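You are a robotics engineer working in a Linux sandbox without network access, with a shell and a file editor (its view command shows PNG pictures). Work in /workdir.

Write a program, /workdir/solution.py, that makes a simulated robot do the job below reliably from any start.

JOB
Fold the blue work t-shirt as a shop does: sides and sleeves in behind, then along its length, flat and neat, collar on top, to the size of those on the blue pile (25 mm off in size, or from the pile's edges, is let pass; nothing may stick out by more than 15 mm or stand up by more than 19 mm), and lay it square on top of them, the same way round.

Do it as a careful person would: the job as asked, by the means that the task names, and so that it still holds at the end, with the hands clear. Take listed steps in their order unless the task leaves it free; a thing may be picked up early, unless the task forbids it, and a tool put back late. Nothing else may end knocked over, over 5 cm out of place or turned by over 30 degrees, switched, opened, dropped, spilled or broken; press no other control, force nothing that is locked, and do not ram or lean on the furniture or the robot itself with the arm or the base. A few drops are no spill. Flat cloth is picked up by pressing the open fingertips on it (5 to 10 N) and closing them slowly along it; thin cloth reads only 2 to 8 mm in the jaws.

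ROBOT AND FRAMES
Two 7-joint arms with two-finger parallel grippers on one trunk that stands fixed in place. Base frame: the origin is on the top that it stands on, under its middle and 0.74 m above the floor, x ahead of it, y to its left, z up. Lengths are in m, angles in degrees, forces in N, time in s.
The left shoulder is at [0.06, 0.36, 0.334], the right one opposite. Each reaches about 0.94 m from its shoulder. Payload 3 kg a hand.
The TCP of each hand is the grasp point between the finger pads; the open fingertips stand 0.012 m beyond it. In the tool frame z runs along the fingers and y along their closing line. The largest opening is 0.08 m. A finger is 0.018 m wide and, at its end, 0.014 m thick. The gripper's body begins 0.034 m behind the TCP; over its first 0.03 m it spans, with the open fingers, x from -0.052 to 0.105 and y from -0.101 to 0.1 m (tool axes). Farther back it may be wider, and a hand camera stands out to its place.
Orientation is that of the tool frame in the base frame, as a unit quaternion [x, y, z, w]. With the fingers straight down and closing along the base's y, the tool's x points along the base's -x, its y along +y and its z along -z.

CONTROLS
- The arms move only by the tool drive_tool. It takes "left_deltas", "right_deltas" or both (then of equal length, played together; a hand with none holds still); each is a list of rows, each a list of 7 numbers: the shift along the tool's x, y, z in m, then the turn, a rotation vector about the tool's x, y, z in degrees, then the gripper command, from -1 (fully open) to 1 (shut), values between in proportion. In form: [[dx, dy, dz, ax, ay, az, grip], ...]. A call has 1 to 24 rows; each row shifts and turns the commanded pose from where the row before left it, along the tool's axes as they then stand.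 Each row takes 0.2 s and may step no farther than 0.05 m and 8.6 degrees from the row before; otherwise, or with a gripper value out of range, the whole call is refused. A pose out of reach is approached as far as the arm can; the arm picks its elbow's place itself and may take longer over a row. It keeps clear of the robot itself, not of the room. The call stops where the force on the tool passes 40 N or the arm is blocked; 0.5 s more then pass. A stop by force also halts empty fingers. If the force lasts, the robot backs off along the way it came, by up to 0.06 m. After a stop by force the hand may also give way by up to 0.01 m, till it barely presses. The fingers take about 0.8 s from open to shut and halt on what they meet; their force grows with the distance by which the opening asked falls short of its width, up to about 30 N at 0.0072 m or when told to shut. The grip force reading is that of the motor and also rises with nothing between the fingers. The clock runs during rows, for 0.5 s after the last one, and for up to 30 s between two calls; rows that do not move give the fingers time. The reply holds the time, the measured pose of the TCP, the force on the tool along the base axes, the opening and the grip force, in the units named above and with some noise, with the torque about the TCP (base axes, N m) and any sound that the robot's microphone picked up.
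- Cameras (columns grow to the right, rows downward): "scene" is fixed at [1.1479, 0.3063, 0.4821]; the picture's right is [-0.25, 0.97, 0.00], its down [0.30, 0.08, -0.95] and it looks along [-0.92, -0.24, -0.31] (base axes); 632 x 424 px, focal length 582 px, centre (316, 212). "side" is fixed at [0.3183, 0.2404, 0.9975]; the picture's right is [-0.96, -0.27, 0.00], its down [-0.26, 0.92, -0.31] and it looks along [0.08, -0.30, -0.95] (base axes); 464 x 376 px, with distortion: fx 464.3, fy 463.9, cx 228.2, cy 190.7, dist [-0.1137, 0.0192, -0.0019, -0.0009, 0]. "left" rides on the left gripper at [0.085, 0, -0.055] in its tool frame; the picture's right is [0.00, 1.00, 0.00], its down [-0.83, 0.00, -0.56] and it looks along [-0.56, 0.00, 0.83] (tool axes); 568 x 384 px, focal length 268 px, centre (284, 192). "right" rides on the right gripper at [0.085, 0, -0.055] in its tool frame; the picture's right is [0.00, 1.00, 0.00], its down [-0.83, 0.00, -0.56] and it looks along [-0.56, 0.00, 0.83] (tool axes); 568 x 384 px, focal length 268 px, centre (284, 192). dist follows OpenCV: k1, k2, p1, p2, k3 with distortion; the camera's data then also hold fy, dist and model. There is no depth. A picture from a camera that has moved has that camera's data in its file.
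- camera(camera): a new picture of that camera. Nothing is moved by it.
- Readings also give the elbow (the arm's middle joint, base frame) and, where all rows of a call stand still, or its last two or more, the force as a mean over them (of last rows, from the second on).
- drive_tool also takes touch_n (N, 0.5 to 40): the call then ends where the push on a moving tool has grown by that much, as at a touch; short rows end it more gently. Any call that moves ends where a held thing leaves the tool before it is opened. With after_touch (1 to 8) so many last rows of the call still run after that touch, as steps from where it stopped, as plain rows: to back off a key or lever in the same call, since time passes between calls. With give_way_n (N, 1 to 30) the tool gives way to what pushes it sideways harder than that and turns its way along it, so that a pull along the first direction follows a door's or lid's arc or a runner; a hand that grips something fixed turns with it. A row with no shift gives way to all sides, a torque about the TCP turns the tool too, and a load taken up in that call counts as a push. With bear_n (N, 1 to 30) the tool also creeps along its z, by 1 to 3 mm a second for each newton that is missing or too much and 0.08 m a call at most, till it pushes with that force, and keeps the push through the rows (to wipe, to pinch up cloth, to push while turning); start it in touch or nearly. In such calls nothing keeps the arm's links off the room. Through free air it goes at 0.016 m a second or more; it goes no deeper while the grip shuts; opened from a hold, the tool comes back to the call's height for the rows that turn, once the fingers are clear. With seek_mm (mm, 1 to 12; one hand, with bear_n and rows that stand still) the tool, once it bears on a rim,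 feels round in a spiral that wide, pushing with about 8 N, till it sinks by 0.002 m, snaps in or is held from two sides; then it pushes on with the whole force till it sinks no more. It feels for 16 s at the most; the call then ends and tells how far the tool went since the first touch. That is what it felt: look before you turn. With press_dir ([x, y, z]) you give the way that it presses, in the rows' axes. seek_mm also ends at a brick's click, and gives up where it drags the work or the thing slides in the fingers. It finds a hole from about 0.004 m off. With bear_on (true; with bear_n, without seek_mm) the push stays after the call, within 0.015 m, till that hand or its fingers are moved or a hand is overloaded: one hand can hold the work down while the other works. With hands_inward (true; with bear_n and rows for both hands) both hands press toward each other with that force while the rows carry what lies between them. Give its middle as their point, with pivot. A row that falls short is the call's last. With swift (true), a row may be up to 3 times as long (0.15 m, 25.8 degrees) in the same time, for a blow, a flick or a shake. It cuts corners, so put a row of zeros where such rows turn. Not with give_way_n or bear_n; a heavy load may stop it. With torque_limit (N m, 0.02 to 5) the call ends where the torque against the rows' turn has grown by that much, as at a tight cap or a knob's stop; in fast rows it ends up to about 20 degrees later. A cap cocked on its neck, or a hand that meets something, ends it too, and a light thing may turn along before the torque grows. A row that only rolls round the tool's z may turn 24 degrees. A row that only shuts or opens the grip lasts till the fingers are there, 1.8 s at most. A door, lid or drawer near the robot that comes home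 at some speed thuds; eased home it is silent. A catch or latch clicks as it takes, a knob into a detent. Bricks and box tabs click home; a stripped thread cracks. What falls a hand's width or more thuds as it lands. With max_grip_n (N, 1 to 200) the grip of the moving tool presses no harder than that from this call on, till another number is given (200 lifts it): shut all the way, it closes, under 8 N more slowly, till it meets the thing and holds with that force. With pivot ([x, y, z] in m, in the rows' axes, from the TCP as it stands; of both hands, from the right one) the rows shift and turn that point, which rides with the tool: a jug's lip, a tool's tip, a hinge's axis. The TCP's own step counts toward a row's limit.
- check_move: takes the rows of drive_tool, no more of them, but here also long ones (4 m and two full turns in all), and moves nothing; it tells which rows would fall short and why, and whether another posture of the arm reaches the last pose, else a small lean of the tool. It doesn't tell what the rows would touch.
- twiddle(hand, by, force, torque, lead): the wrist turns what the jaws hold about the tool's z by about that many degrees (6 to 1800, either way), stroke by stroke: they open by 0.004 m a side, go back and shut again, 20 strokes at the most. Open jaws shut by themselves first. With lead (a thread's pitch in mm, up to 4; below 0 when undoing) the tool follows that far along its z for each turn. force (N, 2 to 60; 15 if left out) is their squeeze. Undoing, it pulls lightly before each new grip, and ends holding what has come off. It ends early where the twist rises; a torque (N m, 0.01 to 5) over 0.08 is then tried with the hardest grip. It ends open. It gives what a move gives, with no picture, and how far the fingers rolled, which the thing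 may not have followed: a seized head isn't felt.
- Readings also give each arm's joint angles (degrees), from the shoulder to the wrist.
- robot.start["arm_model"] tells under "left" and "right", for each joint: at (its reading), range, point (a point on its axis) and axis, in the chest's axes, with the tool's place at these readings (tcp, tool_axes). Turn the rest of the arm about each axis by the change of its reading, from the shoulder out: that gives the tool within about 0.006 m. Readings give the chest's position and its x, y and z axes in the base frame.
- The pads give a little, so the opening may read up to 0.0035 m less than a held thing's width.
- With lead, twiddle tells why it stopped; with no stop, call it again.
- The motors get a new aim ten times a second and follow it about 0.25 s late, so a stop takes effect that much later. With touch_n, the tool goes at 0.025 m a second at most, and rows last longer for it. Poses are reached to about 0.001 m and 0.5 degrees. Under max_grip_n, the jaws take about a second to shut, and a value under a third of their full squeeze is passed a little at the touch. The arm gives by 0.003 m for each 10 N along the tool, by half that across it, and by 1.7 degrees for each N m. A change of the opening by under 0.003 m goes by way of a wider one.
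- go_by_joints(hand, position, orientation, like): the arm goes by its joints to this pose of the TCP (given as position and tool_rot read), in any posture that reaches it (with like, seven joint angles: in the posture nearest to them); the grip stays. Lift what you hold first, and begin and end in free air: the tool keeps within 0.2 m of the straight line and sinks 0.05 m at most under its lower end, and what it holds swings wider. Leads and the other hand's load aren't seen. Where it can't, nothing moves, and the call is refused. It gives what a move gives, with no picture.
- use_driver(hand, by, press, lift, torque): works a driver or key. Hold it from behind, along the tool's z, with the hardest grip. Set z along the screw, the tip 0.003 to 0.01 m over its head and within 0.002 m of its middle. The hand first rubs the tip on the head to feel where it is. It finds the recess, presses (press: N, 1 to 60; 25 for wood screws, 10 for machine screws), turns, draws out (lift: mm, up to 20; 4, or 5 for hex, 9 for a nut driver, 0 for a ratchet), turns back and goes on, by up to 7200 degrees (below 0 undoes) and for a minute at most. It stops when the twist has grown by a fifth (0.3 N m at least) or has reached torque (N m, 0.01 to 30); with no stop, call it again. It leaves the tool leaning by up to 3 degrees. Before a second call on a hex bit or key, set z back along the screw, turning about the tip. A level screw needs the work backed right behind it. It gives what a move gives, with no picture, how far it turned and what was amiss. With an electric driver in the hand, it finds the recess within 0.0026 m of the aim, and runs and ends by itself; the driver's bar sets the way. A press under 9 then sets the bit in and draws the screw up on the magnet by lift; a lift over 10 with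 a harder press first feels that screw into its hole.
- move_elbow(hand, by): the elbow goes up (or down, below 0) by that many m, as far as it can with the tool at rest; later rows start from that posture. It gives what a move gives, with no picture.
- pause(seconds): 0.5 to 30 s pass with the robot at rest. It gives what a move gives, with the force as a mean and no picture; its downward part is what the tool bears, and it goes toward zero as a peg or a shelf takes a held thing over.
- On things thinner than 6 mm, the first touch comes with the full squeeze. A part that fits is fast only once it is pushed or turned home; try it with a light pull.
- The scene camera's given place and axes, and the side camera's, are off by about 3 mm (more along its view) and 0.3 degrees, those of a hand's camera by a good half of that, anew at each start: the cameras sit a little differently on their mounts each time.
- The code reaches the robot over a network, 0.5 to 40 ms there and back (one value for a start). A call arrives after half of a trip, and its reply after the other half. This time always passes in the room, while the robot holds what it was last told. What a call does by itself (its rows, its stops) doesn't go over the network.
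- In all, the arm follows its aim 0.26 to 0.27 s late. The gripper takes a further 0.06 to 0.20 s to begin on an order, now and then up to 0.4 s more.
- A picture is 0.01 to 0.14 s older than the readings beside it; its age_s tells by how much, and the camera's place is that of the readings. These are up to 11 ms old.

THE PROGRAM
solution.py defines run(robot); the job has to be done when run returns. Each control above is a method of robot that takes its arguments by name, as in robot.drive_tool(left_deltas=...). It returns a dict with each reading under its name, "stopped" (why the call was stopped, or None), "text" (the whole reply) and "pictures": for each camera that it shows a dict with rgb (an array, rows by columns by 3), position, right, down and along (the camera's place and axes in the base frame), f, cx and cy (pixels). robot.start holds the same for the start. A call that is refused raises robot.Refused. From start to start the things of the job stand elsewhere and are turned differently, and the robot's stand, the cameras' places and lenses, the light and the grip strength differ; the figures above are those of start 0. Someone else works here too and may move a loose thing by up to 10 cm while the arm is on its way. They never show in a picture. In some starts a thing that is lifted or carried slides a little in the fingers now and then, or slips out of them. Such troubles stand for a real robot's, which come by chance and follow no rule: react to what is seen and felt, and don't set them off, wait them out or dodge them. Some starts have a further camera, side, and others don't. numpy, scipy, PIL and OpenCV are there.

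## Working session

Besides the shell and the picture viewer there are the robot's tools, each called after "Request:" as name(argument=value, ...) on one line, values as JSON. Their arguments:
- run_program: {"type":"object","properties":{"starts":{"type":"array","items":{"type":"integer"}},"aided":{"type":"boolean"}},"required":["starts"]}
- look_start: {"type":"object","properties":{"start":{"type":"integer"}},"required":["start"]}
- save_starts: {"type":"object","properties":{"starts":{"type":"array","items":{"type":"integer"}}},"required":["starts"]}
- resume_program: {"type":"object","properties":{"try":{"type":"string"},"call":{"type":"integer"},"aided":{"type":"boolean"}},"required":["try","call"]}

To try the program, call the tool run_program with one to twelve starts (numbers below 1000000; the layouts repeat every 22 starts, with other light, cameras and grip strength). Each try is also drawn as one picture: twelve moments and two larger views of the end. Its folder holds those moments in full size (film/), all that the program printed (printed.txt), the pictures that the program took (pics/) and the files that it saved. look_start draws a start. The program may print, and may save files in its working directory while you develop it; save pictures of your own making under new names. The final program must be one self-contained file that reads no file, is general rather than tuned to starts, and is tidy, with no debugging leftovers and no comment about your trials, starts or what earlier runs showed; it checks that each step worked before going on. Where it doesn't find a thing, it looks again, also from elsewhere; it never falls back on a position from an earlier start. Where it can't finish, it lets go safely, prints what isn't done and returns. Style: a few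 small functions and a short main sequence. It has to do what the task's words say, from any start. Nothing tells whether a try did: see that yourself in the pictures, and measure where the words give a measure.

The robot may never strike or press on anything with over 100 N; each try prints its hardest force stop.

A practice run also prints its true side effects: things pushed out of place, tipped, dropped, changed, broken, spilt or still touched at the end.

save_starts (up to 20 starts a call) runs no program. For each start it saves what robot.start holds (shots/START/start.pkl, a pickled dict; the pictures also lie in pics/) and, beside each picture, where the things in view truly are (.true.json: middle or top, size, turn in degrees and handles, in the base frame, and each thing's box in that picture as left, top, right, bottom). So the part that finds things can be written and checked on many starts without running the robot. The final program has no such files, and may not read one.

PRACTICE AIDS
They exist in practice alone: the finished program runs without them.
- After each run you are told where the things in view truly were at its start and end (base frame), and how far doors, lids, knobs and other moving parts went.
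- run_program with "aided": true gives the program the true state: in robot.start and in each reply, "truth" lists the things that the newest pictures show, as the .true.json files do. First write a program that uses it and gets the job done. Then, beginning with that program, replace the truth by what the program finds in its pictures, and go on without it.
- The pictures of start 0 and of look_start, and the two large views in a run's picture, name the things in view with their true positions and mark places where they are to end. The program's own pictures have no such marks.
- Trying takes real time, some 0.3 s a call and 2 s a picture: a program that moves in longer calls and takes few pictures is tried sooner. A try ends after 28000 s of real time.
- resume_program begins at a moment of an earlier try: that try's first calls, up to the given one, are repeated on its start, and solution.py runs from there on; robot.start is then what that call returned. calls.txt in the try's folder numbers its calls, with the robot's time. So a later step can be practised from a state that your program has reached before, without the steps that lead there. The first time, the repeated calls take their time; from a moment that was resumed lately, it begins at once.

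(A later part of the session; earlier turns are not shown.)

```bash
cd /workdir && cat fold.py
```

```text
"""Folds the blue t-shirt as a shop does and lays it on the blue pile.

The shirt is hung from its shoulders, then from the line between one shoulder and the hem, and laid down with both
sides underneath. The strip is lifted where the cross fold belongs and laid back over its own hem end. The pile
stands beyond the right arm's reach, so it is slid up to the shirt, and back to its place with the shirt on top.
"""
import re
from collections import namedtuple

import cv2
import numpy as np
from scipy import ndimage as ndi
from scipy.spatial.transform import Rotation as Rot

HANDS = ('left', 'right')
SIDE = {'left': 1, 'right': -1}
BASE = {'left': np.array([0.06, 0.36]), 'right': np.array([0.06, -0.36])}
DOWN = Rot.from_quat([0, 1, 0, 0])
OPEN, SHUT = 0.08, 0.0
CELL, CORNER, GRID = 0.002, np.array([-0.25, -0.7]), (500, 950)  # the map of the bench
PILE_TOP = 0.039
PUSH_HEIGHT = 0.0176  # the fingertips clear the bench and meet the lowest shirt of the pile
WORK = np.array([0.36, -0.16])  # where both hands reach the whole strip
TOLERANCE = 0.025

COLLAR_W, HEM_W, RELAX, TENSION, LIFT, EXTRA, DRAG_Z, DRAG_BACK, HEM_OFF, SHOULDER = -0.002, -0.025, 0.0, 2.5, 0.23, 0.012, 0.16, 0.022, 0.1, 0.135

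Box = namedtuple('Box', 'centre heading length width mask')


class Trouble(Exception):
    """A step did not work."""


def require(condition, otherwise):
    if not condition:
        raise Trouble(otherwise)


# ---------------------------------------------------------------- poses and motion

def unit(heading):
    return np.array([np.cos(np.radians(heading)), np.sin(np.radians(heading))])


def axes(heading):
    """Rows: along the heading, and to its left."""
    return np.array([unit(heading), unit(heading + 90)])


def bearing(v):
    return np.degrees(np.arctan2(v[1], v[0]))


def pose(xy, z, yaw, swing=(0, 0), gap=SHUT):
    """Place, yaw (the camera is on the side opposite to it), swing of the fingertips toward x and y, jaw gap."""
    return np.array([xy[0], xy[1], z, yaw, swing[0], swing[1], gap], float)


def shifted(p, dx=0.0, dy=0.0, dz=0.0, gap=None):
    return np.r_[p[:3] + [dx, dy, dz], p[3:6], p[6] if gap is None else gap]


def looking(xy, z, yaw=0, gap=OPEN):
    """The pose in which the hand's camera looks straight down."""
    return pose(xy, z, yaw, -34 * unit(yaw), gap)


def rotation(p):
    swing = np.stack([p[..., 5], -p[..., 4], 0 * p[..., 3]], -1)
    yaw = p[..., 3:4] * [0, 0, 1]
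    return Rot.from_rotvec(swing, degrees=True) * Rot.from_rotvec(yaw, degrees=True) * DOWN


def grip(gap):
    return float(np.clip(1 - 2 * gap / OPEN, -1, 1))


def sample(ways, step):
    """Cuts the hands' ways (equally many poses each) into rows that start and end gently."""
    count = len(next(iter(ways.values())))

    def at(way, t):
        poses = np.stack([np.interp(t, range(count), column) for column in way.T], 1)
        poses[:, 6] = way[np.ceil(t - 1e-9).astype(int), 6]
        return poses

    fine = np.linspace(0, count - 1, 12 * count)
    cost = np.full(len(fine) - 1, 1e-5)
    for way in ways.values():
        poses = at(way, fine)
        turns = rotation(poses)
        cost = np.maximum(cost, np.linalg.norm(np.diff(poses[:, :3], axis=0), axis=1) / step)
        cost = np.maximum(cost, np.degrees((turns[:-1].inv() * turns[1:]).magnitude()) / 8.2)
    total = np.r_[0, np.cumsum(cost)]
    shares = np.cumsum([0.6] + [1] * int(np.ceil(total[-1] - 1.45)) + [0.6, 0.25])
    t = np.interp(shares / shares[-1] * total[-1], total, fine)
    return {hand: at(way, t) for hand, way in ways.items()}


def posture(model, chest, hand, p, shoulder=None):
    """Joint angles for a pose, with the upper arm untwisted or else with this angle of the first joint."""
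    azimuth = bearing(p[:2] - BASE[hand])
    first = -SIDE[hand] * azimuth if shoulder is None else shoulder
    angles = np.array([first, 0, -SIDE[hand] * azimuth - first, 130, 0, 50, SIDE[hand] * (p[3] - azimuth)])
    free = np.arange(7) != (2 if shoulder is None else 0)
    for _ in range(30):
        turn, shift, joints = Rot.identity(), chest, []
        for point, axis, angle in zip(model['point'], model['axis'], np.radians(angles - model['at'])):
            joints.append((turn.apply(point) + shift, turn.apply(axis)))
            turn = turn * Rot.from_rotvec(angle * np.array(axis))
            shift = joints[-1][0] - turn.apply(point)
        tcp, tool = turn.apply(model['tcp']) + shift, turn * Rot.from_matrix(np.transpose(model['tool_axes']))
        jacobian = np.array([np.r_[np.cross(axis, tcp - point), axis] for point, axis in joints]).T * free
        error = np.r_[p[:3] - tcp, (rotation(p) * tool.inv()).as_rotvec()]
        change = np.degrees(jacobian.T @ np.linalg.solve(jacobian @ jacobian.T + 1e-4 * np.eye(6), error))
        angles += change * 15 / max(15, abs(change).max())
        if abs(change).max() < 0.2:
            break
    return np.clip(angles, *np.transpose(model['range']))


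class Arms:
    """Moves the hands through poses given in the base frame."""

    def __init__(self, robot):
        self.robot, self.state = robot, robot.start
        self.aim = {h: pose(self.place(h), self.place(h)[2], 0, gap=OPEN) for h in HANDS}

    def place(self, hand):
        return np.array(self.state[hand + '_position'])

    def now(self, hand):
        return np.r_[self.place(hand), self.aim[hand][3:]]

    def by(self, hands, dx=0.0, dy=0.0, dz=0.0, gap=None):
        return {h: shifted(self.now(h), dx, dy, dz, gap) for h in hands}

    def rows(self, hand, poses):
        """Rows start from the commanded pose, which is the last aim unless the hand was held off it."""
        place, turn, aim = self.place(hand), Rot.from_quat(self.state[hand + '_tool_rot']), self.aim[hand]
        if np.linalg.norm(place - aim[:3]) < 0.003 and (turn.inv() * rotation(aim)).magnitude() < 0.02:
            place, turn = aim[:3], rotation(aim)
        turns = Rot.from_quat(np.vstack([turn.as_quat(), rotation(poses).as_quat()]))
        shifts = turns[:-1].inv().apply(np.diff(np.vstack([place, poses[:, :3]]), axis=0))
        angles = (turns[:-1].inv() * turns[1:]).as_rotvec(degrees=True)
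        for part, most in ((shifts, 0.0499), (angles, 8.59)):
            part *= most / np.maximum(most, np.linalg.norm(part, axis=1, keepdims=True))
        return np.c_[shifts, angles, [grip(g) for g in poses[:, 6]]].tolist()

    def follow(self, paths, **options):
        """Drives up to the end or to the first row that is stopped or falls short; gives the poses left over."""
        count = len(next(iter(paths.values())))
        for part in np.array_split(np.arange(count), -(-count // 24)):
            rows = {h + '_deltas': self.rows(h, path[part]) for h, path in paths.items()}
            self.state = self.robot.drive_tool(**rows, **options)
            early = re.search(r'(?:stopped in|out of reach[^\n]*?) row (\d+)', self.state['text'])
            last = part[int(early.group(1)) - 1 if early else -1]
            self.aim.update({h: path[last] for h, path in paths.items()})
            if early or self.state['stopped']:
                break
        return {h: path[last + 1:] for h, path in paths.items() if last + 1 < count}

    def go(self, *stages, step=0.047, snags=0, **options):
        """Each stage gives a pose for every hand that moves; it goes on after so many stops by force."""
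        ways = {h: np.array([stage[h] for stage in stages]) for h in stages[0]}
        for _ in range(10):
            paths = sample({h: np.vstack([self.now(h), way]) for h, way in ways.items()}, step)
            ways = self.follow(paths, **options)
            stopped = self.state['stopped'] or ''
            if 'as much as was asked' in stopped:
                return
            snags -= bool(stopped)
            require(not stopped or ('force' in stopped and snags >= 0), stopped)
            if not ways:
                return
        raise Trouble('a pose is out of reach')

    def one(self, hand, *poses, **options):
        self.go(*({hand: p} for p in poses), **options)

    def swing_to(self, hand, p, shoulder=None):
        """Goes by the joints into a posture in which the elbow stays clear of the wall, or else straight."""
        like = posture(self.robot.start['arm_model'][hand], np.array(self.state['chest position']), hand, p, shoulder)
        try:
            self.state = self.robot.go_by_joints(hand=hand, position=p[:3].tolist(),
                                                 orientation=rotation(p).as_quat().tolist(), like=like.tolist())
            self.aim[hand] = shifted(p, gap=self.aim[hand][6])
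        except self.robot.Refused:
            self.one(hand, p)

    def jaws(self, hands, gaps, **options):
        rows = [[0, 0, 0, 0, 0, 0, grip(g)] for g in gaps]
        self.state = self.robot.drive_tool(**{h + '_deltas': rows for h in hands}, **options)
        self.aim.update({h: shifted(self.aim[h], gap=gaps[-1]) for h in hands})

    def pinch(self, hands, z):
        """Presses the open fingertips on the cloth and closes them along it; gives the thinnest reading."""
        self.go({h: shifted(self.now(h), dz=z - self.place(h)[2]) for h in hands}, step=0.015)
        self.jaws(hands, [self.aim[hands[0]][6]] * 3 + [SHUT], bear_n=6)
        return min(self.state[h + '_width'] for h in hands)

    def look(self, hand):
        return self.robot.camera(camera=hand)['pictures'][hand]

    def park(self, hand):
        self.swing_to(hand, pose([0.52, 0.44 * SIDE[hand]], 0.25, -30 * SIDE[hand], gap=OPEN))

    def withdraw(self):
        """Sets down whatever is held, opens the hands and takes them aside."""
        shut = [h for h in HANDS if self.aim[h][6] == SHUT]
        if shut:
            self.go({h: shifted(self.now(h), dz=min(0, 0.08 - self.place(h)[2])) for h in shut})
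            self.jaws(shut, [0.05])
        self.go({h: shifted(self.now(h), dz=max(0, 0.16 - self.place(h)[2])) for h in HANDS})
        for hand in sorted(HANDS, key=lambda h: -self.place(h)[0]):
            self.park(hand)


# ---------------------------------------------------------------- seeing

def cells(points):
    return np.moveaxis((np.asarray(points) - CORNER) / CELL, -1, 0)


def onto_bench(picture, image, z):
    """Map of the bench from an image of the picture's size, taken to lie in the plane at height z."""
    frame = np.array([picture[k] for k in ('right', 'down', 'along')])
    to_camera = np.c_[CELL * frame[:, 1], CELL * frame[:, 0], frame @ (np.r_[CORNER, z] - picture['position'])]
    lens = np.array([[picture['f'], 0, picture['cx'] - 0.5], [0, picture['f'], picture['cy'] - 0.5], [0, 0, 1]])
    return cv2.warpPerspective(image, lens @ to_camera, GRID[::-1], flags=cv2.INTER_LINEAR | cv2.WARP_INVERSE_MAP)


def blue_at(picture, z):
    rgb = cv2.GaussianBlur(picture['rgb'].astype('f4'), (0, 0), 0.7)
    return onto_bench(picture, (rgb[..., 2] - rgb[..., 0]) / (rgb[..., 2] + rgb[..., 0] + 12), z) > 0.13


def middle(mask):
    return np.argwhere(mask).mean(0) * CELL + CORNER


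def patches(picture, around, *heights):
    """Shirt-sized blue patches, the nearest first; they fill all these heights, which cuts off side faces."""
    masks = [ndi.binary_fill_holes(ndi.binary_closing(blue_at(picture, z))) for z in heights]
    labels, _ = ndi.label(ndi.binary_opening(np.all(masks, axis=0), iterations=2))
    found = [labels == k for k, size in enumerate(np.bincount(labels.ravel())) if k and size * CELL ** 2 > 0.03]
    return sorted(found, key=lambda mask: np.linalg.norm(middle(mask) - around))


def search(arms, hand, views, around, heights, accept, otherwise):
    """Looks from one view after the other for a patch that accept makes something of."""
    for view in views:
        if np.abs(arms.now(hand) - view)[:6].max() > 0.01:
            arms.swing_to(hand, view)
        for mask in patches(arms.look(hand), around, *heights):
            found = accept(mask)
            if found is not None:
                return found
    raise Trouble(otherwise)


def confirm(arms, hand, mask, z, radius):
    """Looks once more just before a touch, since a thing may be moved while the arm is on its way."""
    picture = arms.look(hand)
    clear = np.zeros(picture['rgb'].shape[:2], 'f4')
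    clear[:int(0.62 * len(clear))] = 1
    near = np.linalg.norm(np.indices(GRID).T - cells(arms.place(hand)[:2]), axis=-1).T * CELL < radius
    changed = (blue_at(picture, z) != mask) & near & (onto_bench(picture, clear, z) > 0.9)
    require(not ndi.binary_erosion(changed, iterations=5).any(), 'things keep being moved')


def outline(mask):
    points = max(cv2.findContours(mask.astype('u1'), cv2.RETR_EXTERNAL, cv2.CHAIN_APPROX_NONE)[0], key=len)
    return ndi.gaussian_filter1d(points[:, 0, ::-1] * CELL + CORNER, 1, axis=0, mode='wrap')


def edge(mask, point, direction, reach=0.06):
    """The first cloth point on a line through the point, coming along the direction."""
    line = point + np.arange(-reach, reach, 0.0005)[:, None] * direction
    inside = ndi.map_coordinates(mask.astype('f4'), cells(line), order=1) > 0.5
    require(inside.any(), 'the cloth has no edge where it should')
    return line[inside.argmax()]


def box(mask, heading=None):
    """Rectangle from the collar tips to the far end; without a heading to go by, the emptier end is the collar."""
    points = outline(mask)
    chords = (np.roll(points, 12, axis=0) - points) @ [1, 1j]
    options = np.angle((chords ** 4).sum(), deg=True) / 4 + np.array([-90, 0, 90, 180])
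    if heading is None:
        heading = max(options, key=lambda a: middle(mask) @ unit(a) - (points @ unit(a)).min())
    heading += min((options - heading + 180) % 360 - 180, key=abs)
    along, across = (points @ axes(heading).T).T
    ends = np.array([np.percentile(along, [0.3, 98]), np.percentile(across, [5, 95])])
    return Box(ends.mean(1) @ axes(heading), heading, *np.diff(ends).ravel(), mask)


def sides(shirt, down):
    """The shirt's left and right edge, this far down from its collar tips."""
    along, across = axes(shirt.heading)
    return [edge(shirt.mask, shirt.centre + (down - shirt.length / 2) * along, -s * across, 0.22) for s in (1, -1)]


def find_collar(mask):
    """Fits the line of collar and shoulders: the point between the collar tips and the heading to the hem."""
    distance = (ndi.distance_transform_edt(~mask) - ndi.distance_transform_edt(mask)) * CELL
    across = np.linspace(-0.19, 0.19, 51)
    drop = np.interp(abs(across), [0, 0.03, 0.055, 0.076, 0.092, 0.2125], [0.022, 0.02, 0.013, 0, 0.013, 0.063])
    line = np.c_[drop, across]

    def fit(origins, heading):
        points = origins[:, None] + np.r_[line, line[::5] + [0.04, 0]] @ axes(heading)
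        off = ndi.map_coordinates(distance, cells(points), order=1, cval=1)
        misfit = np.minimum(abs(off[:, :51]), 0.015).mean(1) + 0.02 * (off[:, 51:] > 0).mean(1)
        return misfit.min(), heading, *origins[misfit.argmin()]

    rim = outline(mask)[::3]
< truncated lines 320-359 >
...f __init__(self, arms):
        self.arms, self.home, self.expected = arms, None, (BASE['left'] + [0.2, 0.3], None)
        self.see()
        self.length, self.width = self.box.length + 0.02, self.box.width + 0.008

    def see(self):
        around, heading = self.expected

        def accept(mask):
            pile = box(mask, heading)
            return pile if pile.centre[1] > 0.08 and 0.3 < pile.length < 0.44 and 0.23 < pile.width < 0.36 else None

        views = [looking([np.clip(x + 0.13, 0.32, 0.52), min(y, 0.72)], 0.48)
                 for x, y in (around, (0.2, 0.72), (0.38, 0.55), (0.38, 0.25))]
        self.box = search(self.arms, 'left', views, around, [0.01, PILE_TOP - 0.01], accept, 'the pile is not found')
        self.expected = self.box[:2]

    def way(self, side, centre, heading):
        """Poses of two fingertips that steer the pile along one arc; side is their way as seen from its heading."""
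        pile = self.box
        turn = np.radians(heading - pile.heading) or 1e-6
        chord = (centre - pile.centre) @ [1, 1j]
        skew = np.angle(chord / np.exp(1j * (np.radians(pile.heading + side) + turn / 2)))
        excess = skew - np.clip(skew, -0.45, 0.45)
        chord, skew = chord * np.exp(-1j * excess) * max(np.cos(excess), 0.05), skew - excess
        depth, breadth = np.array([self.length, self.width])[::-1 if side % 180 else 1] / 2
        bend = 2 * np.sin(turn / 2) / abs(chord)
        offset = np.clip(-0.024 * bend / np.cos(skew) - depth * np.tan(skew), 0.06 - breadth, breadth - 0.06)
        way = []
        for t, back in [(0, 0.05)] + [(t, 0.013 - 0.008 * t) for t in np.linspace(0, 1, 13)] + [(1, 0.045)]:
            moved = chord * np.expm1(1j * turn * t) / np.expm1(1j * turn)
            ahead = pile.heading + side + np.degrees(turn) * t
            tips = pile.centre + [moved.real, moved.imag] + np.array([-depth - back, offset]) @ axes(ahead)
            lean = np.interp(np.linalg.norm(tips - BASE['left']), [0.67, 0.77], [14, 4]) * (abs(side) != 180)
            way.append(pose(tips, PUSH_HEIGHT, ahead - 180, lean * unit(ahead), OPEN))
        way = np.array(way)
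        way[:, 3] -= 360 * np.round((way[7, 3] - bearing(way[7, :2] - BASE['left']) + 45) / 360)
        require(np.linalg.norm(way[:, :2] - BASE['left'], axis=1).min() > 0.23, 'the pile is too near the arm')
        return way

    def push(self, side, centre, heading):
        """Pushes the lowest shirt, with the hand leaning back so that it clears what lies on top."""
        arms, way = self.arms, self.way(side, centre, heading)
        arms.swing_to('left', hover(way[0]))
        if self.home is None:
            confirm(arms, 'left', self.box.mask, 0.03, 0.3)
        arms.one('left', shifted(way[0], dz=0.035), way[0], step=0.03)
        self.home, self.expected = self.home or self.box, (centre, (heading + self.box.heading) / 2)
        arms.one('left', *way[1:], step=0.013, snags=6)
        arms.one('left', shifted(arms.now('left'), dz=0.05), hover(arms.now('left')))
        self.see()
        require(np.linalg.norm(self.box.centre - centre) < 0.1 and abs(self.box.heading - heading) < 16,
                'the pile does not follow the push')

    def fetch(self, centre):
        """Turns the pile so that its collar points to the right, and brings it to this place."""
        self.see()
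        if self.box.heading < 40:
            self.push(90, *halfway(self.home or self.box))
        if self.box.heading < 75:
            (x, y), ahead = self.box.centre, max(0.375 - self.box.centre[0], 0.1)
            self.push(-90, np.array([x + ahead, y - ahead * (0.6 if y > 0.83 else 0.3)]), 90)
        self.push(180, centre, 90)
        require(np.linalg.norm(self.box.centre - centre) < 0.035, 'the pile does not come up to the shirt')

    def put_back(self):
        """Pushes the pile past the arm's foot and turns it back to where it stood."""
        home = self.home._replace(heading=self.home.heading + 2)
        centre, heading = halfway(home)
        ahead = max(0.39 - centre[0], 0.14)
        self.see()
        if self.box.heading > 72 and self.box.centre[1] < 0.62:
            self.push(0, centre + [ahead, -0.315 * ahead], 90)
        if self.box.heading > 72:
            self.push(90, centre, heading)
        if self.box.heading > home.heading + 16:
            self.push(-90, home.centre, home.heading)
        for _ in range(2):
            miss = home.centre - self.box.centre
            if np.linalg.norm(miss) > TOLERANCE:
                self.push(90 * round((bearing(miss) - self.box.heading) / 90), home.centre, self.box.heading)
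        require(np.linalg.norm(home.centre - self.box.centre) < 0.04, 'the pile is not back in its place')


# ---------------------------------------------------------------- folding

def slide_out(arms):
    """Finds the collar, and slides the heap away from the left arm's foot till both shoulders can be reached."""
    views = [looking([0.40, 0.05], 0.42), looking([0.46, 0.14], 0.46), looking([0.44, -0.15], 0.48)]
    arms.park('left')
    for _ in range(3):
        mask, origin, heading = search(arms, 'right', views, [0.33, 0.05], [0.004], find_collar, 'no collar is found')
        slides = np.arange(0, 0.6, 0.005)
        shoulder = origin + np.array([0.045, 0.135]) @ axes(heading) + slides[:, None] * unit(heading)
        room = np.linalg.norm(shoulder - BASE['left'], axis=1)
        if room[0] > 0.30:
            return mask, origin, heading

        def over(z):
            return {'left': pose(origin + [0.215, 0.11] @ axes(heading), z, heading + 45),
                    'right': pose(origin + [0.16, -0.19] @ axes(heading), z, heading + 70)}

        arms.go(over(0.14), over(0.032))
        for hand in HANDS:
            arms.go(arms.by([hand], dz=-0.022), step=0.005, touch_n=2)
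        arms.go(arms.by(HANDS, *slides[np.argmax(room > 0.325)] * unit(heading)), step=0.018, bear_n=3)
        arms.go(arms.by(HANDS, dz=0.08), {'left': pose([0.55, 0.34], 0.16, heading + 45, gap=0.05), 'right': views[0]})
    raise Trouble('the shoulders stay out of reach')


def spread(arms):
    """Hangs the shirt from its shoulders and lays its lower half out; the right hand keeps its shoulder."""
    mask, origin, heading = slide_out(arms)
    spots = {h: edge(mask, origin + [0.033, s] @ axes(heading), unit(heading)) + 0.012 * unit(heading)
             for h, s in (('left', 0.15), ('right', -SHOULDER))}
    half = np.linalg.norm(spots['left'] - spots['right']) / 2

    def over(dx, z):
        return {h: pose(spots[h] + [dx, 0], z, heading - 90 * SIDE[h], gap=0.05) for h in HANDS}

    def both(centre, z, a, left=0, right=0):
        return {h: pose(centre + SIDE[h] * half * unit(a + 90), z, a - 90 * SIDE[h], lean * unit(a))
                for h, lean in (('left', left), ('right', right))}

    arms.swing_to('left', over(0.04, 0.13)['left'], shoulder=55)
    arms.go(over(0.03, 0.1), over(0.01, 0.06))
    for hand in HANDS:
        confirm(arms, hand, mask, 0.004, 0.06)
    arms.go(over(0, 0.035))
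    require(arms.pinch(HANDS, 0.0165) > 0.0015, 'the shoulders are not in the fingers')
    top = np.array([0.32, 0.05])
    arms.go(both((spots['left'] + spots['right']) / 2 + [0.05, -0.03], 0.1, heading),
            both([0.42, 0.04], 0.4, 20, 0, 10), both(top, 0.69, 100, 0, 40))
    arms.jaws(HANDS, [SHUT] * 2)
    arms.go(both(top - 0.07 * unit(100), 0.6, 100, -10, 35), both(top - 0.31 * unit(100), 0.34, 100, -25, 5))
    arms.jaws(['left'], [0.05])
    arms.go({**arms.by(['left'], -0.01, 0.04, 0.09), **arms.by(['right'], 0.02, -0.03, -0.02)},
            {'left': looking([0.47, 0.12], 0.40), 'right': pose([0.53, -0.36], 0.22, 180)})


def find_hem(mask):
    """The place on the hem straight below the held shoulder, if the hem lies spread."""
    rim = outline(mask)
    near, far = (rim[np.argmax(rim @ unit(a))] for a in (140, 55))
    if 0.28 < np.linalg.norm(far - near) < 0.52 and near[1] < 0.25:
        return edge(mask, (near + far) / 2 + HEM_OFF * unit(bearing(far - near)), -unit(100), 0.1)


def take_hem(arms):
    """The left hand pinches both layers of the hem into a ridge that runs toward the held shoulder."""
    views = [looking([0.47, 0.12], 0.40), looking([0.45, 0.2], 0.46)]
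    hem = search(arms, 'left', views, WORK, [0.004], find_hem, 'the hem does not lie spread')
    for inset, gap in ((0.028, 0.06), (0.04, OPEN), (0.052, OPEN)):
        arms.one('left', *(pose(hem - inset * unit(100), z, -80, gap=gap) for z in (0.09, 0.035)))
        if arms.pinch(['left'], 0.0165) > 0.0037:
            return
        arms.jaws(['left'], [OPEN])
    raise Trouble('the hem is not in the fingers')


def fold_sides(arms, width):
    """Lifts the shirt by the line from shoulder to hem and lays it down with both sides underneath."""
    reach = {'left': width + HEM_W, 'right': width + COLLAR_W}
    near, yaw = {'left': 0.22, 'right': 0.2}, {'left': -90, 'right': 180}

    def line(half, x, z, lean, ahead=0.0, up=0.0, y=WORK[1]):
        return {h: pose([near[h] + x + ahead * reach[h], y + SIDE[h] * half], z + up * reach[h], yaw[h], (-lean, 0))
                for h in HANDS}

    left, right = arms.place('left'), arms.place('right')
    half = min(0.28, np.linalg.norm(left - right) / 2)
    arms.go(line(half, 0.29, 0.22, 0, y=(left[1] + right[1]) / 2), line(0.28, 0.28, 0.54, 5))
    arms.go(line(0.35, 0.28, 0.54, 5), step=0.005, touch_n=TENSION)
    half = (arms.place('left')[1] - arms.place('right')[1]) / 2 - RELAX
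    arms.go(line(half, 0.15, 0.15, 25, up=1), line(half, 0, 0, 46, up=1), step=0.04)
    arms.go(line(half, 0, 0, 22, 0.46, 0.58), line(half, -0.005, 0.022, 0, 1), step=0.035)

    def off(dz, gap):
        return {**arms.by(['left'], 0.02, 0, dz, gap), **arms.by(['right'], 0, -0.02, dz, gap)}

    arms.go(off(0, 0.04), step=0.008)
    arms.go(off(0.05, 0.06), {'left': looking([0.45, -0.09], 0.42), 'right': pose([0.55, -0.48], 0.2, 180, gap=0.06)})


def pair(spots, z, shift=(0, 0), gap=SHUT):
    """Both hands across the shirt; they lean where the inner one reaches past the other arm."""
    inner, outer = sorted(HANDS, key=lambda h: spots[h][0])
    past = np.clip((SIDE[outer] * (spots[inner][1] + shift[1]) - 0.08) / 0.22, 0, 1)
    swing = {inner: (-8 * past, SIDE[outer] * past * max(8, 100 * z)), outer: (-10 - 10 * past, 0)}
    return {h: pose(spots[h] + shift, z, -180 * SIDE[h], swing[h], gap) for h in HANDS}


def let_go(arms):
    """Opens both hands away from the cross fold, so that the pinched cloth falls flat."""
    arms.go(arms.by(HANDS, dy=0.018, gap=0.036), step=0.008)
    arms.go(arms.by(HANDS, dy=0.012, dz=0.02), arms.by(HANDS, dy=0.012, dz=0.06), step=0.025)


def fold_length(arms, length, width):
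    """Lifts the strip where the fold belongs and lays it back with the hem end underneath."""
    strip = see_folded(arms, (0.56, 0.76), width, 'the sides are not folded in')
    along, across = axes(strip.heading)
    spots = {h: side - SIDE[h] * 0.025 * across for h, side in zip(HANDS, sides(strip, length + EXTRA))}
    arms.swing_to('left', pair(spots, 0.15)['left'])
    arms.go(*(pair(spots, z, gap=0.06) for z in (0.15, 0.09, 0.04)))
    require(arms.pinch(HANDS, 0.02) > 0.003, 'the strip is not in the fingers')
    y = (spots['left'][1] + spots['right'][1]) / 2
    back, end = max(0.02 - LIFT, -0.33 - y), -0.045 - y
    arms.go(pair(spots, LIFT, back * along), step=0.04)
    arms.go(pair(spots, LIFT, (end + 0.05 - LIFT) * along), pair(spots, 0.035, end * along), step=0.035)
    let_go(arms)
    arms.go({'left': pose([0.27, 0], 0.2, -180, gap=OPEN), 'right': pose([0.6, -0.22], 0.17, 180, gap=OPEN)},
            {'left': pose([0.36, 0.02], 0.25, -150, gap=OPEN), 'right': pose([0.62, -0.5], 0.18, 180, gap=OPEN)})


def see_packet(arms, pile):
    return see_folded(arms, (pile.length - 0.05, pile.length + 0.06), pile.width, 'the shirt is not folded to size')


def lay_on_pile(arms, pile):
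    """Takes the cross fold by its corners and draws the shirt onto the pile that lies ahead of it."""
    packet = see_packet(arms, pile)
    along, across = axes(packet.heading)
    spots = {h: edge(packet.mask, side + 0.05 * along + SIDE[h] * 0.03 * across, -along) - 0.025 * along
             for h, side in zip(HANDS[::-1], sides(packet, packet.length - 0.05))}
    slack = [DRAG_BACK + (packet.length - pile.length) / 4, 0]
    goals = {h: pile.box.centre + (axes(packet.heading) @ (spots[h] - packet.centre) - slack) @ axes(pile.box.heading)
             for h in HANDS}

    def at(share, z, gap=SHUT):
        return pair({h: spots[h] + share * (goals[h] - spots[h]) for h in HANDS}, z, gap=gap)

    arms.swing_to('left', shifted(at(0, 0.15)['left'], 0.1, 0.08))
    arms.swing_to('right', at(0, 0.15)['right'])
    arms.go(at(0, 0.15, OPEN), at(0, 0.05, OPEN))
    require(arms.pinch(HANDS, 0.025) > 0.004, 'the fold is not in the fingers')
    arms.go(at(0.02, 0.07), at(0.15, DRAG_Z), at(1 - (DRAG_Z - 0.072) / 0.4, DRAG_Z), at(1, PILE_TOP + 0.033), step=0.03)
    let_go(arms)
    arms.go({'left': pose([0.6, 0.45], 0.2, -180, gap=OPEN), 'right': pose([0.28, 0.2], 0.2, 180, gap=OPEN)},
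            {'left': pose([0.6, 0.55], 0.25, -150, gap=OPEN), 'right': looking([0.28, 0.14], 0.4, 180)})


def check_stack(arms, pile):
    """The outline of pile and shirt together must be nearly that of the pile alone."""
    views = [looking([0.28, y], 0.4, 180) for y in (0.14, 0.05)]
    stack = search(arms, 'right', views, pile.box.centre, [0.02, PILE_TOP + 0.015], lambda mask: box(mask, 90),
                   'the shirt is not seen on the pile')
    arms.park('right')
    beyond = abs((outline(stack.mask) - pile.box.centre) @ axes(pile.box.heading).T).max(0)
    require((beyond - [pile.length / 2, pile.width / 2] < TOLERANCE).all(), 'the shirt is not square on the pile')


# ---------------------------------------------------------------- the job

def retry(arms, step, *args):
    """Runs a step that begins by looking, up to three times."""
    for tries_left in (2, 1, 0):
        try:
            return step(*args)
        except Trouble:
            if not tries_left:
                raise
            arms.withdraw()


def fold_and_stack(arms, pile):
    retry(arms, spread, arms)
    take_hem(arms)
    fold_sides(arms, pile.width)
    retry(arms, fold_length, arms, pile.length, pile.width)
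    packet = see_packet(arms, pile)
    retry(arms, pile.fetch, packet.centre + [0, (packet.length + pile.length) / 2 + 0.04])
    retry(arms, lay_on_pile, arms, pile)
    check_stack(arms, pile)


def run(robot):
    arms, pile = Arms(robot), None
    try:
        pile = Pile(arms)
        fold_and_stack(arms, pile)
    except Trouble as why:
        print('The shirt is not neatly on the pile:', why)
        arms.withdraw()
    try:
        if pile and pile.home:
            retry(arms, pile.put_back)
    except Trouble as why:
        print('The pile is not put back:', why)
        arms.withdraw()
```

```bash
cd /workdir && cat exp22.py && cat wrap.py && diff exp22.py solution.py && echo same
```

```text
import sys; sys.path.insert(0,'/workdir')
from wrap import *
import fold
VAR={5:dict(),12:dict(RELAX=0.008),13:dict(COLLAR_W=0.006,HEM_W=-0.018),14:dict(COLLAR_W=0.006,HEM_W=-0.018,RELAX=0.008,LIFT=0.22),
15:dict(LIFT=0.25,DRAG_Z=0.13),17:dict(RELAX=0.015,DRAG_Z=0.13),18:dict(SHOULDER=0.128,TENSION=1.8),19:dict(COLLAR_W=0.006,HEM_W=-0.03,SHOULDER=0.142,RELAX=0.008),
20:dict(RELAX=0.008,LIFT=0.21,DRAG_Z=0.19),21:dict(RELAX=0.015,HEM_OFF=0.11,COLLAR_W=0.006),9:dict(RELAX=0.008,HEM_OFF=0.09),16:dict(RELAX=0.008,LIFT=0.24)}
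stereo(['fold_length/fold_and_stack','see_packet/fold_and_stack','check_stack/fold_and_stack']); lenient('confirm')
def job(robot):
    v=VAR.get(startid(robot),{}); log(startid(robot),v); vars(fold).update(v)
    fold.run(robot); last_look(robot)
def run(robot): guarded(job,Logged(robot,film=('fold_sides',)))
"""logging stand-in around the robot, for experiments"""
import sys,time,traceback,inspect,numpy as np,builtins
sys.path.insert(0,'/workdir')
import fold
np.set_printoptions(precision=3,suppress=True,linewidth=200)
def log(*a):
    with open('log.txt','a') as f: builtins.print(*a,file=f)
def startid(robot):
    ids=eval(open('/workdir/ids.txt').read()); p=robot.start['left_position'][:2]
    return min(ids,key=lambda k:np.hypot(ids[k][0]-p[0],ids[k][1]-p[1]))
SKIP=('search','see_work','see_folded','see','retry','accept')
def frames():
    return [f for f in inspect.stack(0) if f.filename.endswith('fold.py') and not isinstance(f.frame.f_locals.get('self'),fold.Arms) and not f.function.startswith('<') and f.function not in SKIP]
def stage():
    S=frames(); return f'{S[0].function}:{S[0].lineno}' if S else ''
class Logged:
    def __init__(s,robot,film=()):
        s.robot=robot; s.start=robot.start; s.Refused=robot.Refused; s.n=0; s.k=0; s.t0=time.time(); s.film=film; s.hook=None
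    def call(s,name,**kw):
        s.n+=1
        if s.hook: kw=s.hook(name,kw) or kw
        try: r=getattr(s.robot,name)(**kw)
        except s.Refused as e: log(f'[{s.n}] {stage()} {name} REFUSED {str(e)[:200]}'); raise
        if name=='camera':
            T=r.get('truth'); T=(T['things'] if isinstance(T,dict) else T) or []
            log(f"  pic {s.k} {kw['camera']} {stage()}",*[('top',t['top_z']) if 'blue' in t['name'] else (t['centre'],t['yaw']) for t in T if kw['camera']!='scene' or 'blue' in t['name']]); s.k+=1; return r
        s.last=r; H=[h for h in fold.HANDS if h+'_deltas' in kw or kw.get('hand')==h]
        log(f"[{s.n} {time.time()-s.t0:.0f}s {r['time_s']:.1f}] {stage()} {'J' if name=='go_by_joints' else ''}",*[f"{h[0]}{np.round(r[h+'_position'],3).tolist()} F{np.round(r[h+'_contact_force']).astype(int).tolist() if np.linalg.norm(r[h+'_contact_force'])>2.5 else ''} w{r[h+'_width']*1e3:.1f} q{np.round(r[h+'_joint angles']).astype(int).tolist()}".replace(', ',',') for h in H])
        for l in r['text'].split('\n'):
            if l and not l.startswith(('hardest' if not r['stopped'] else 'zz','time_s','left_','right_','chest','stops so far')) and 'joints allow' not in l and 'as much as was asked' not in l: log('    !',l[:160])
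        if name=='drive_tool' and stage().split(':')[0] in s.film: s.call('camera',camera='scene')
        return r
    def __getattr__(s,name): return lambda **kw:s.call(name,**kw)
def traced(name,keep):
    f=getattr(fold,name)
    def g(*a,**k):
        r=f(*a,**k); log('   ',name,*([np.round(np.array(x,float),3) for x in r[keep]] if r is not None else [None])); return r
    setattr(fold,name,g)
traced('box',slice(0,4)); traced('find_collar',slice(1,3))
_pw=fold.Pile.way
def _way(self,s,c,h): log('    GOAL',s,np.round(c,3),round(h,1)); return _pw(self,s,c,h)
fold.Pile.way=_way
_init=fold.Trouble.__init__
def _trouble(self,*a): log('    TROUBLE',stage(),*a); _init(self,*a)
fold.Trouble.__init__=_trouble
def lenient(name):
    f=getattr(fold,name)
    def g(*a):
        try: return f(*a)
        except fold.Trouble: pass
    setattr(fold,name,g)
def stereo(where):
    look=fold.Arms.look
    def two(self,hand):
        p=look(self,hand); names=[f.function for f in frames()]
        if '/'.join(names[:2]) in where:
            self.one(hand,fold.shifted(self.now(hand),dy=0.1 if hand=='left' else -0.1)); look(self,hand)
        return p
    fold.Arms.look=two
def guarded(f,*a):
    try: return f(*a)
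    except Exception as e: log('EXC',repr(e)[:200],[f'{f.name}:{f.lineno}' for f in traceback.extract_tb(e.__traceback__)])
def last_look(robot):
    arms=fold.Arms(robot); arms.state=robot.last; p=arms.place('left'); arms.aim['left']=fold.looking(p,p[2],0)
    arms.one('left',fold.looking(p[:2]+[0,0.04],0.42,0)); arms.look('left'); arms.one('left',fold.looking(p[:2]-[0,0.06],0.42,0)); arms.look('left')
same
```

Request:
run_program(starts=[5,9,12,13,14,15,16,17,18,19,20,21], aided=true)

```text
start 5: the program ran to its end; ended at 274 s after 129 calls; force stops 0; side effects: none; picture: runs/029_start5/film.png
truly, at the start (base frame, m): blue work t-shirt middle [0.364, 0.05, 0.016], its own corners (two of the hem, then the upper outer ends) [[0.4, -0.212, 0.002], [0.367, 0.24, 0.002], [0.408, 0.239, 0.029], [0.265, -0.127, 0.001]], the middle of its top edge [0.173, 0.144, 0.002], 45% lying open
truly, at the end (base frame, m): blue work t-shirt middle [0.278, 0.636, 0.051], its own corners (two of the hem, then the upper outer ends) [[0.186, 0.589, 0.05], [0.165, 0.675, 0.043], [0.225, 0.576, 0.057], [0.173, 0.682, 0.056]], the middle of its top edge [0.075, 0.626, 0.038], 30% lying open; folded work t-shirt middle [0.266, 0.626, 0.029], turned 100.0 degrees; folded work t-shirt middle [0.258, 0.618, 0.009], turned 99.0 degrees

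start 9: the program ran to its end; ended at 248 s after 123 calls; force stops 0; side effects: none; picture: runs/029_start9/film.png
truly, at the start (base frame, m): blue work t-shirt middle [0.353, 0.101, 0.016], its own corners (two of the hem, then the upper outer ends) [[0.381, -0.161, 0.002], [0.362, 0.291, 0.002], [0.403, 0.289, 0.029], [0.248, -0.072, 0.001]], the middle of its top edge [0.165, 0.201, 0.002], 45% lying open; folded work t-shirt middle [0.235, 0.641, 0.029], turned 94.0 degrees; folded work t-shirt middle [0.22, 0.632, 0.009], turned 92.0 degrees
truly, at the end (base frame, m): blue work t-shirt middle [0.243, 0.645, 0.051], its own corners (two of the hem, then the upper outer ends) [[0.147, 0.618, 0.052], [0.138, 0.686, 0.045], [0.19, 0.58, 0.054], [0.148, 0.692, 0.059]], the middle of its top edge [0.044, 0.638, 0.041], 29% lying open; folded work t-shirt middle [0.218, 0.638, 0.029], turned 98.0 degrees; folded work t-shirt middle [0.212, 0.629, 0.009], turned 96.0 degrees

start 12: the program ran to its end; ended at 265 s after 127 calls; force stops 0; side effects: none; picture: runs/029_start12/film.png
truly, at the start (base frame, m): blue work t-shirt middle [0.345, 0.059, 0.016], its own corners (two of the hem, then the upper outer ends) [[0.307, -0.203, 0.002], [0.401, 0.24, 0.002], [0.44, 0.228, 0.029], [0.201, -0.084, 0.001]], the middle of its top edge [0.188, 0.202, 0.002], 45% lying open; folded work t-shirt middle [0.337, 0.612, 0.029], turned 88.0 degrees; folded work t-shirt middle [0.32, 0.611, 0.009], turned 86.0 degrees
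truly, at the end (base frame, m): blue work t-shirt middle [0.34, 0.622, 0.051], its own corners (two of the hem, then the upper outer ends) [[0.248, 0.598, 0.045], [0.255, 0.71, 0.046], [0.268, 0.577, 0.056], [0.233, 0.681, 0.047]], the middle of its top edge [0.146, 0.635, 0.041], 30% lying open; folded work t-shirt middle [0.32, 0.612, 0.029], turned 91.0 degrees

start 13: the program ran to its end; ended at 266 s after 129 calls; force stops 0; side effects: none; picture: runs/029_start13/film.png
truly, at the start (base frame, m): blue work t-shirt middle [0.349, 0.088, 0.016], its own corners (two of the hem, then the upper outer ends) [[0.338, -0.176, 0.002], [0.386, 0.274, 0.002], [0.425, 0.266, 0.029], [0.22, -0.068, 0.001]], the middle of its top edge [0.177, 0.214, 0.002], 45% lying open; folded work t-shirt middle [0.333, 0.617, 0.029], turned 82.0 degrees; folded work t-shirt middle [0.317, 0.618, 0.009], turned 79.0 degrees
truly, at the end (base frame, m): blue work t-shirt middle [0.353, 0.614, 0.05], its own corners (two of the hem, then the upper outer ends) [[0.256, 0.596, 0.048], [0.259, 0.699, 0.044], [0.263, 0.563, 0.055], [0.271, 0.678, 0.056]], the middle of its top edge [0.157, 0.655, 0.041], 31% lying open

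start 14: the program ran to its end; ended at 268 s after 132 calls; force stops 0; side effects: none; picture: runs/029_start14/film.png
truly, at the start (base frame, m): blue work t-shirt middle [0.356, 0.118, 0.016], its own corners (two of the hem, then the upper outer ends) [[0.35, -0.146, 0.002], [0.39, 0.305, 0.002], [0.429, 0.297, 0.029], [0.23, -0.041, 0.001]], the middle of its top edge [0.182, 0.241, 0.002], 45% lying open; folded work t-shirt middle [0.303, 0.689, 0.029], turned 97.0 degrees; folded work t-shirt middle [0.289, 0.676, 0.009], turned 95.0 degrees
truly, at the end (base frame, m): blue work t-shirt middle [0.326, 0.704, 0.05], its own corners (two of the hem, then the upper outer ends) [[0.242, 0.657, 0.043], [0.223, 0.753, 0.045], [0.23, 0.674, 0.042], [0.235, 0.734, 0.05]], the middle of its top edge [0.12, 0.684, 0.041], 32% lying open; folded work t-shirt middle [0.302, 0.688, 0.029], turned 99.0 degrees
The shirt is not neatly on the pile: the shirt is not square on the pile

start 15: the program ran to its end; ended at 267 s after 128 calls; force stops 0; side effects: none; picture: runs/029_start15/film.png
truly, at the start (base frame, m): blue work t-shirt middle [0.366, 0.063, 0.016], its own corners (two of the hem, then the upper outer ends) [[0.366, -0.201, 0.002], [0.395, 0.251, 0.002], [0.435, 0.244, 0.029], [0.244, -0.098, 0.001]], the middle of its top edge [0.19, 0.182, 0.002], 45% lying open; folded work t-shirt middle [0.226, 0.6, 0.029], turned 83.0 degrees; folded work t-shirt middle [0.21, 0.602, 0.009], turned 81.0 degrees
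truly, at the end (base frame, m): blue work t-shirt middle [0.254, 0.593, 0.051], its own corners (two of the hem, then the upper outer ends) [[0.15, 0.579, 0.047], [0.153, 0.675, 0.043], [0.181, 0.555, 0.052], [0.153, 0.652, 0.055]], the middle of its top edge [0.064, 0.639, 0.041], 30% lying open; folded work t-shirt middle [0.224, 0.598, 0.029], turned 83.0 degrees; folded work t-shirt middle [0.216, 0.605, 0.009], turned 82.0 degrees

start 16: the program ran to its end; ended at 259 s after 123 calls; force stops 0; side effects: none; picture: runs/029_start16/film.png
truly, at the start (base frame, m): blue work t-shirt middle [0.346, 0.065, 0.016], its own corners (two of the hem, then the upper outer ends) [[0.407, -0.192, 0.002], [0.331, 0.254, 0.002], [0.372, 0.257, 0.029], [0.265, -0.12, 0.001]], the middle of its top edge [0.147, 0.14, 0.002], 45% lying open; folded work t-shirt middle [0.317, 0.622, 0.029], turned 81.0 degrees; folded work t-shirt middle [0.301, 0.622, 0.009], turned 78.0 degrees
truly, at the end (base frame, m): blue work t-shirt middle [0.328, 0.623, 0.051], its own corners (two of the hem, then the upper outer ends) [[0.238, 0.617, 0.046], [0.229, 0.697, 0.047], [0.245, 0.583, 0.049], [0.233, 0.676, 0.057]], the middle of its top edge [0.127, 0.656, 0.041], 30% lying open; folded work t-shirt middle [0.302, 0.624, 0.029], turned 83.0 degrees; folded work t-shirt middle [0.294, 0.631, 0.009], turned 82.0 degrees

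start 17: the program ran to its end; ended at 267 s after 128 calls; force stops 0; side effects: none; picture: runs/029_start17/film.png
truly, at the start (base frame, m): blue work t-shirt middle [0.408, 0.102, 0.016], its own corners (two of the hem, then the upper outer ends) [[0.427, -0.162, 0.002], [0.424, 0.291, 0.002], [0.465, 0.287, 0.029], [0.298, -0.068, 0.001]], the middle of its top edge [0.224, 0.208, 0.002], 45% lying open
truly, at the end (base frame, m): blue work t-shirt middle [0.296, 0.631, 0.05], its own corners (two of the hem, then the upper outer ends) [[0.209, 0.588, 0.045], [0.169, 0.666, 0.048], [0.232, 0.551, 0.054], [0.176, 0.662, 0.054]], the middle of its top edge [0.103, 0.591, 0.041], 30% lying open; folded work t-shirt middle [0.274, 0.616, 0.029], turned 108.0 degrees; folded work t-shirt middle [0.27, 0.617, 0.009], turned 107.0 degrees

start 18: the program ran to its end; ended at 251 s after 123 calls; force stops 1, the hardest at 40 N; side effects: none; picture: runs/029_start18/film.png
truly, at the start (base frame, m): blue work t-shirt middle [0.363, 0.077, 0.016], its own corners (two of the hem, then the upper outer ends) [[0.437, -0.176, 0.002], [0.339, 0.266, 0.002], [0.38, 0.271, 0.029], [0.291, -0.112, 0.001]], the middle of its top edge [0.161, 0.142, 0.002], 45% lying open; folded work t-shirt middle [0.257, 0.614, 0.029], turned 102.0 degrees; folded work t-shirt middle [0.244, 0.6, 0.009], turned 99.0 degrees
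truly, at the end (base frame, m): blue work t-shirt middle [0.257, 0.62, 0.05], its own corners (two of the hem, then the upper outer ends) [[0.173, 0.543, 0.047], [0.145, 0.634, 0.047], [0.178, 0.538, 0.053], [0.164, 0.645, 0.064]], the middle of its top edge [0.067, 0.579, 0.041], 30% lying open; folded work t-shirt middle [0.251, 0.615, 0.029], turned 106.0 degrees; folded work t-shirt middle [0.243, 0.613, 0.009], turned 104.0 degrees

start 19: the program ran to its end; ended at 250 s after 123 calls; force stops 0; side effects: none; picture: runs/029_start19/film.png
truly, at the start (base frame, m): blue work t-shirt middle [0.347, 0.095, 0.016], its own corners (two of the hem, then the upper outer ends) [[0.388, -0.166, 0.002], [0.348, 0.285, 0.002], [0.389, 0.285, 0.029], [0.252, -0.083, 0.001]], the middle of its top edge [0.155, 0.185, 0.002], 45% lying open; folded work t-shirt middle [0.3, 0.603, 0.029], turned 79.0 degrees; folded work t-shirt middle [0.285, 0.601, 0.009], turned 77.0 degrees
truly, at the end (base frame, m): blue work t-shirt middle [0.31, 0.616, 0.049], its own corners (two of the hem, then the upper outer ends) [[0.223, 0.63, 0.049], [0.23, 0.695, 0.043], [0.216, 0.591, 0.052], [0.219, 0.684, 0.049]], the middle of its top edge [0.124, 0.678, 0.041], 31% lying open; folded work t-shirt middle [0.277, 0.61, 0.029], turned 79.0 degrees; folded work t-shirt middle [0.271, 0.614, 0.009], turned 78.0 degrees

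start 20: the program ran to its end; ended at 261 s after 126 calls; force stops 0; side effects: none; picture: runs/029_start20/film.png
truly, at the start (base frame, m): blue work t-shirt middle [0.349, 0.046, 0.016], its own corners (two of the hem, then the upper outer ends) [[0.321, -0.217, 0.002], [0.399, 0.229, 0.002], [0.438, 0.218, 0.029], [0.211, -0.102, 0.001]], the middle of its top edge [0.187, 0.183, 0.002], 45% lying open; folded work t-shirt middle [0.286, 0.622, 0.029], turned 92.0 degrees; folded work t-shirt middle [0.269, 0.616, 0.009], turned 89.0 degrees
truly, at the end (base frame, m): blue work t-shirt middle [0.298, 0.632, 0.051], its own corners (two of the hem, then the upper outer ends) [[0.21, 0.645, 0.05], [0.173, 0.73, 0.045], [0.236, 0.583, 0.06], [0.179, 0.679, 0.05]], the middle of its top edge [0.108, 0.632, 0.041], 29% lying open; folded work t-shirt middle [0.28, 0.617, 0.029], turned 96.0 degrees; folded work t-shirt middle [0.273, 0.612, 0.009], turned 94.0 degrees
The shirt is not neatly on the pile: the shirt is not square on the pile

start 21: the program ran to its end; ended at 275 s after 133 calls; force stops 0; side effects: none; picture: runs/029_start21/film.png
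truly, at the start (base frame, m): blue work t-shirt middle [0.377, 0.165, 0.016], its own corners (two of the hem, then the upper outer ends) [[0.432, -0.094, 0.002], [0.367, 0.354, 0.002], [0.407, 0.356, 0.029], [0.292, -0.019, 0.001]], the middle of its top edge [0.18, 0.244, 0.002], 45% lying open; folded work t-shirt middle [0.287, 0.66, 0.029], turned 83.0 degrees; folded work t-shirt middle [0.27, 0.661, 0.009], turned 80.0 degrees
truly, at the end (base frame, m): blue work t-shirt middle [0.314, 0.653, 0.052], its own corners (two of the hem, then the upper outer ends) [[0.223, 0.608, 0.053], [0.229, 0.701, 0.044], [0.228, 0.607, 0.053], [0.238, 0.696, 0.058]], the middle of its top edge [0.122, 0.724, 0.041], 31% lying open; folded work t-shirt middle [0.281, 0.652, 0.029], turned 81.0 degrees; folded work t-shirt middle [0.274, 0.657, 0.009], turned 80.0 degrees
```

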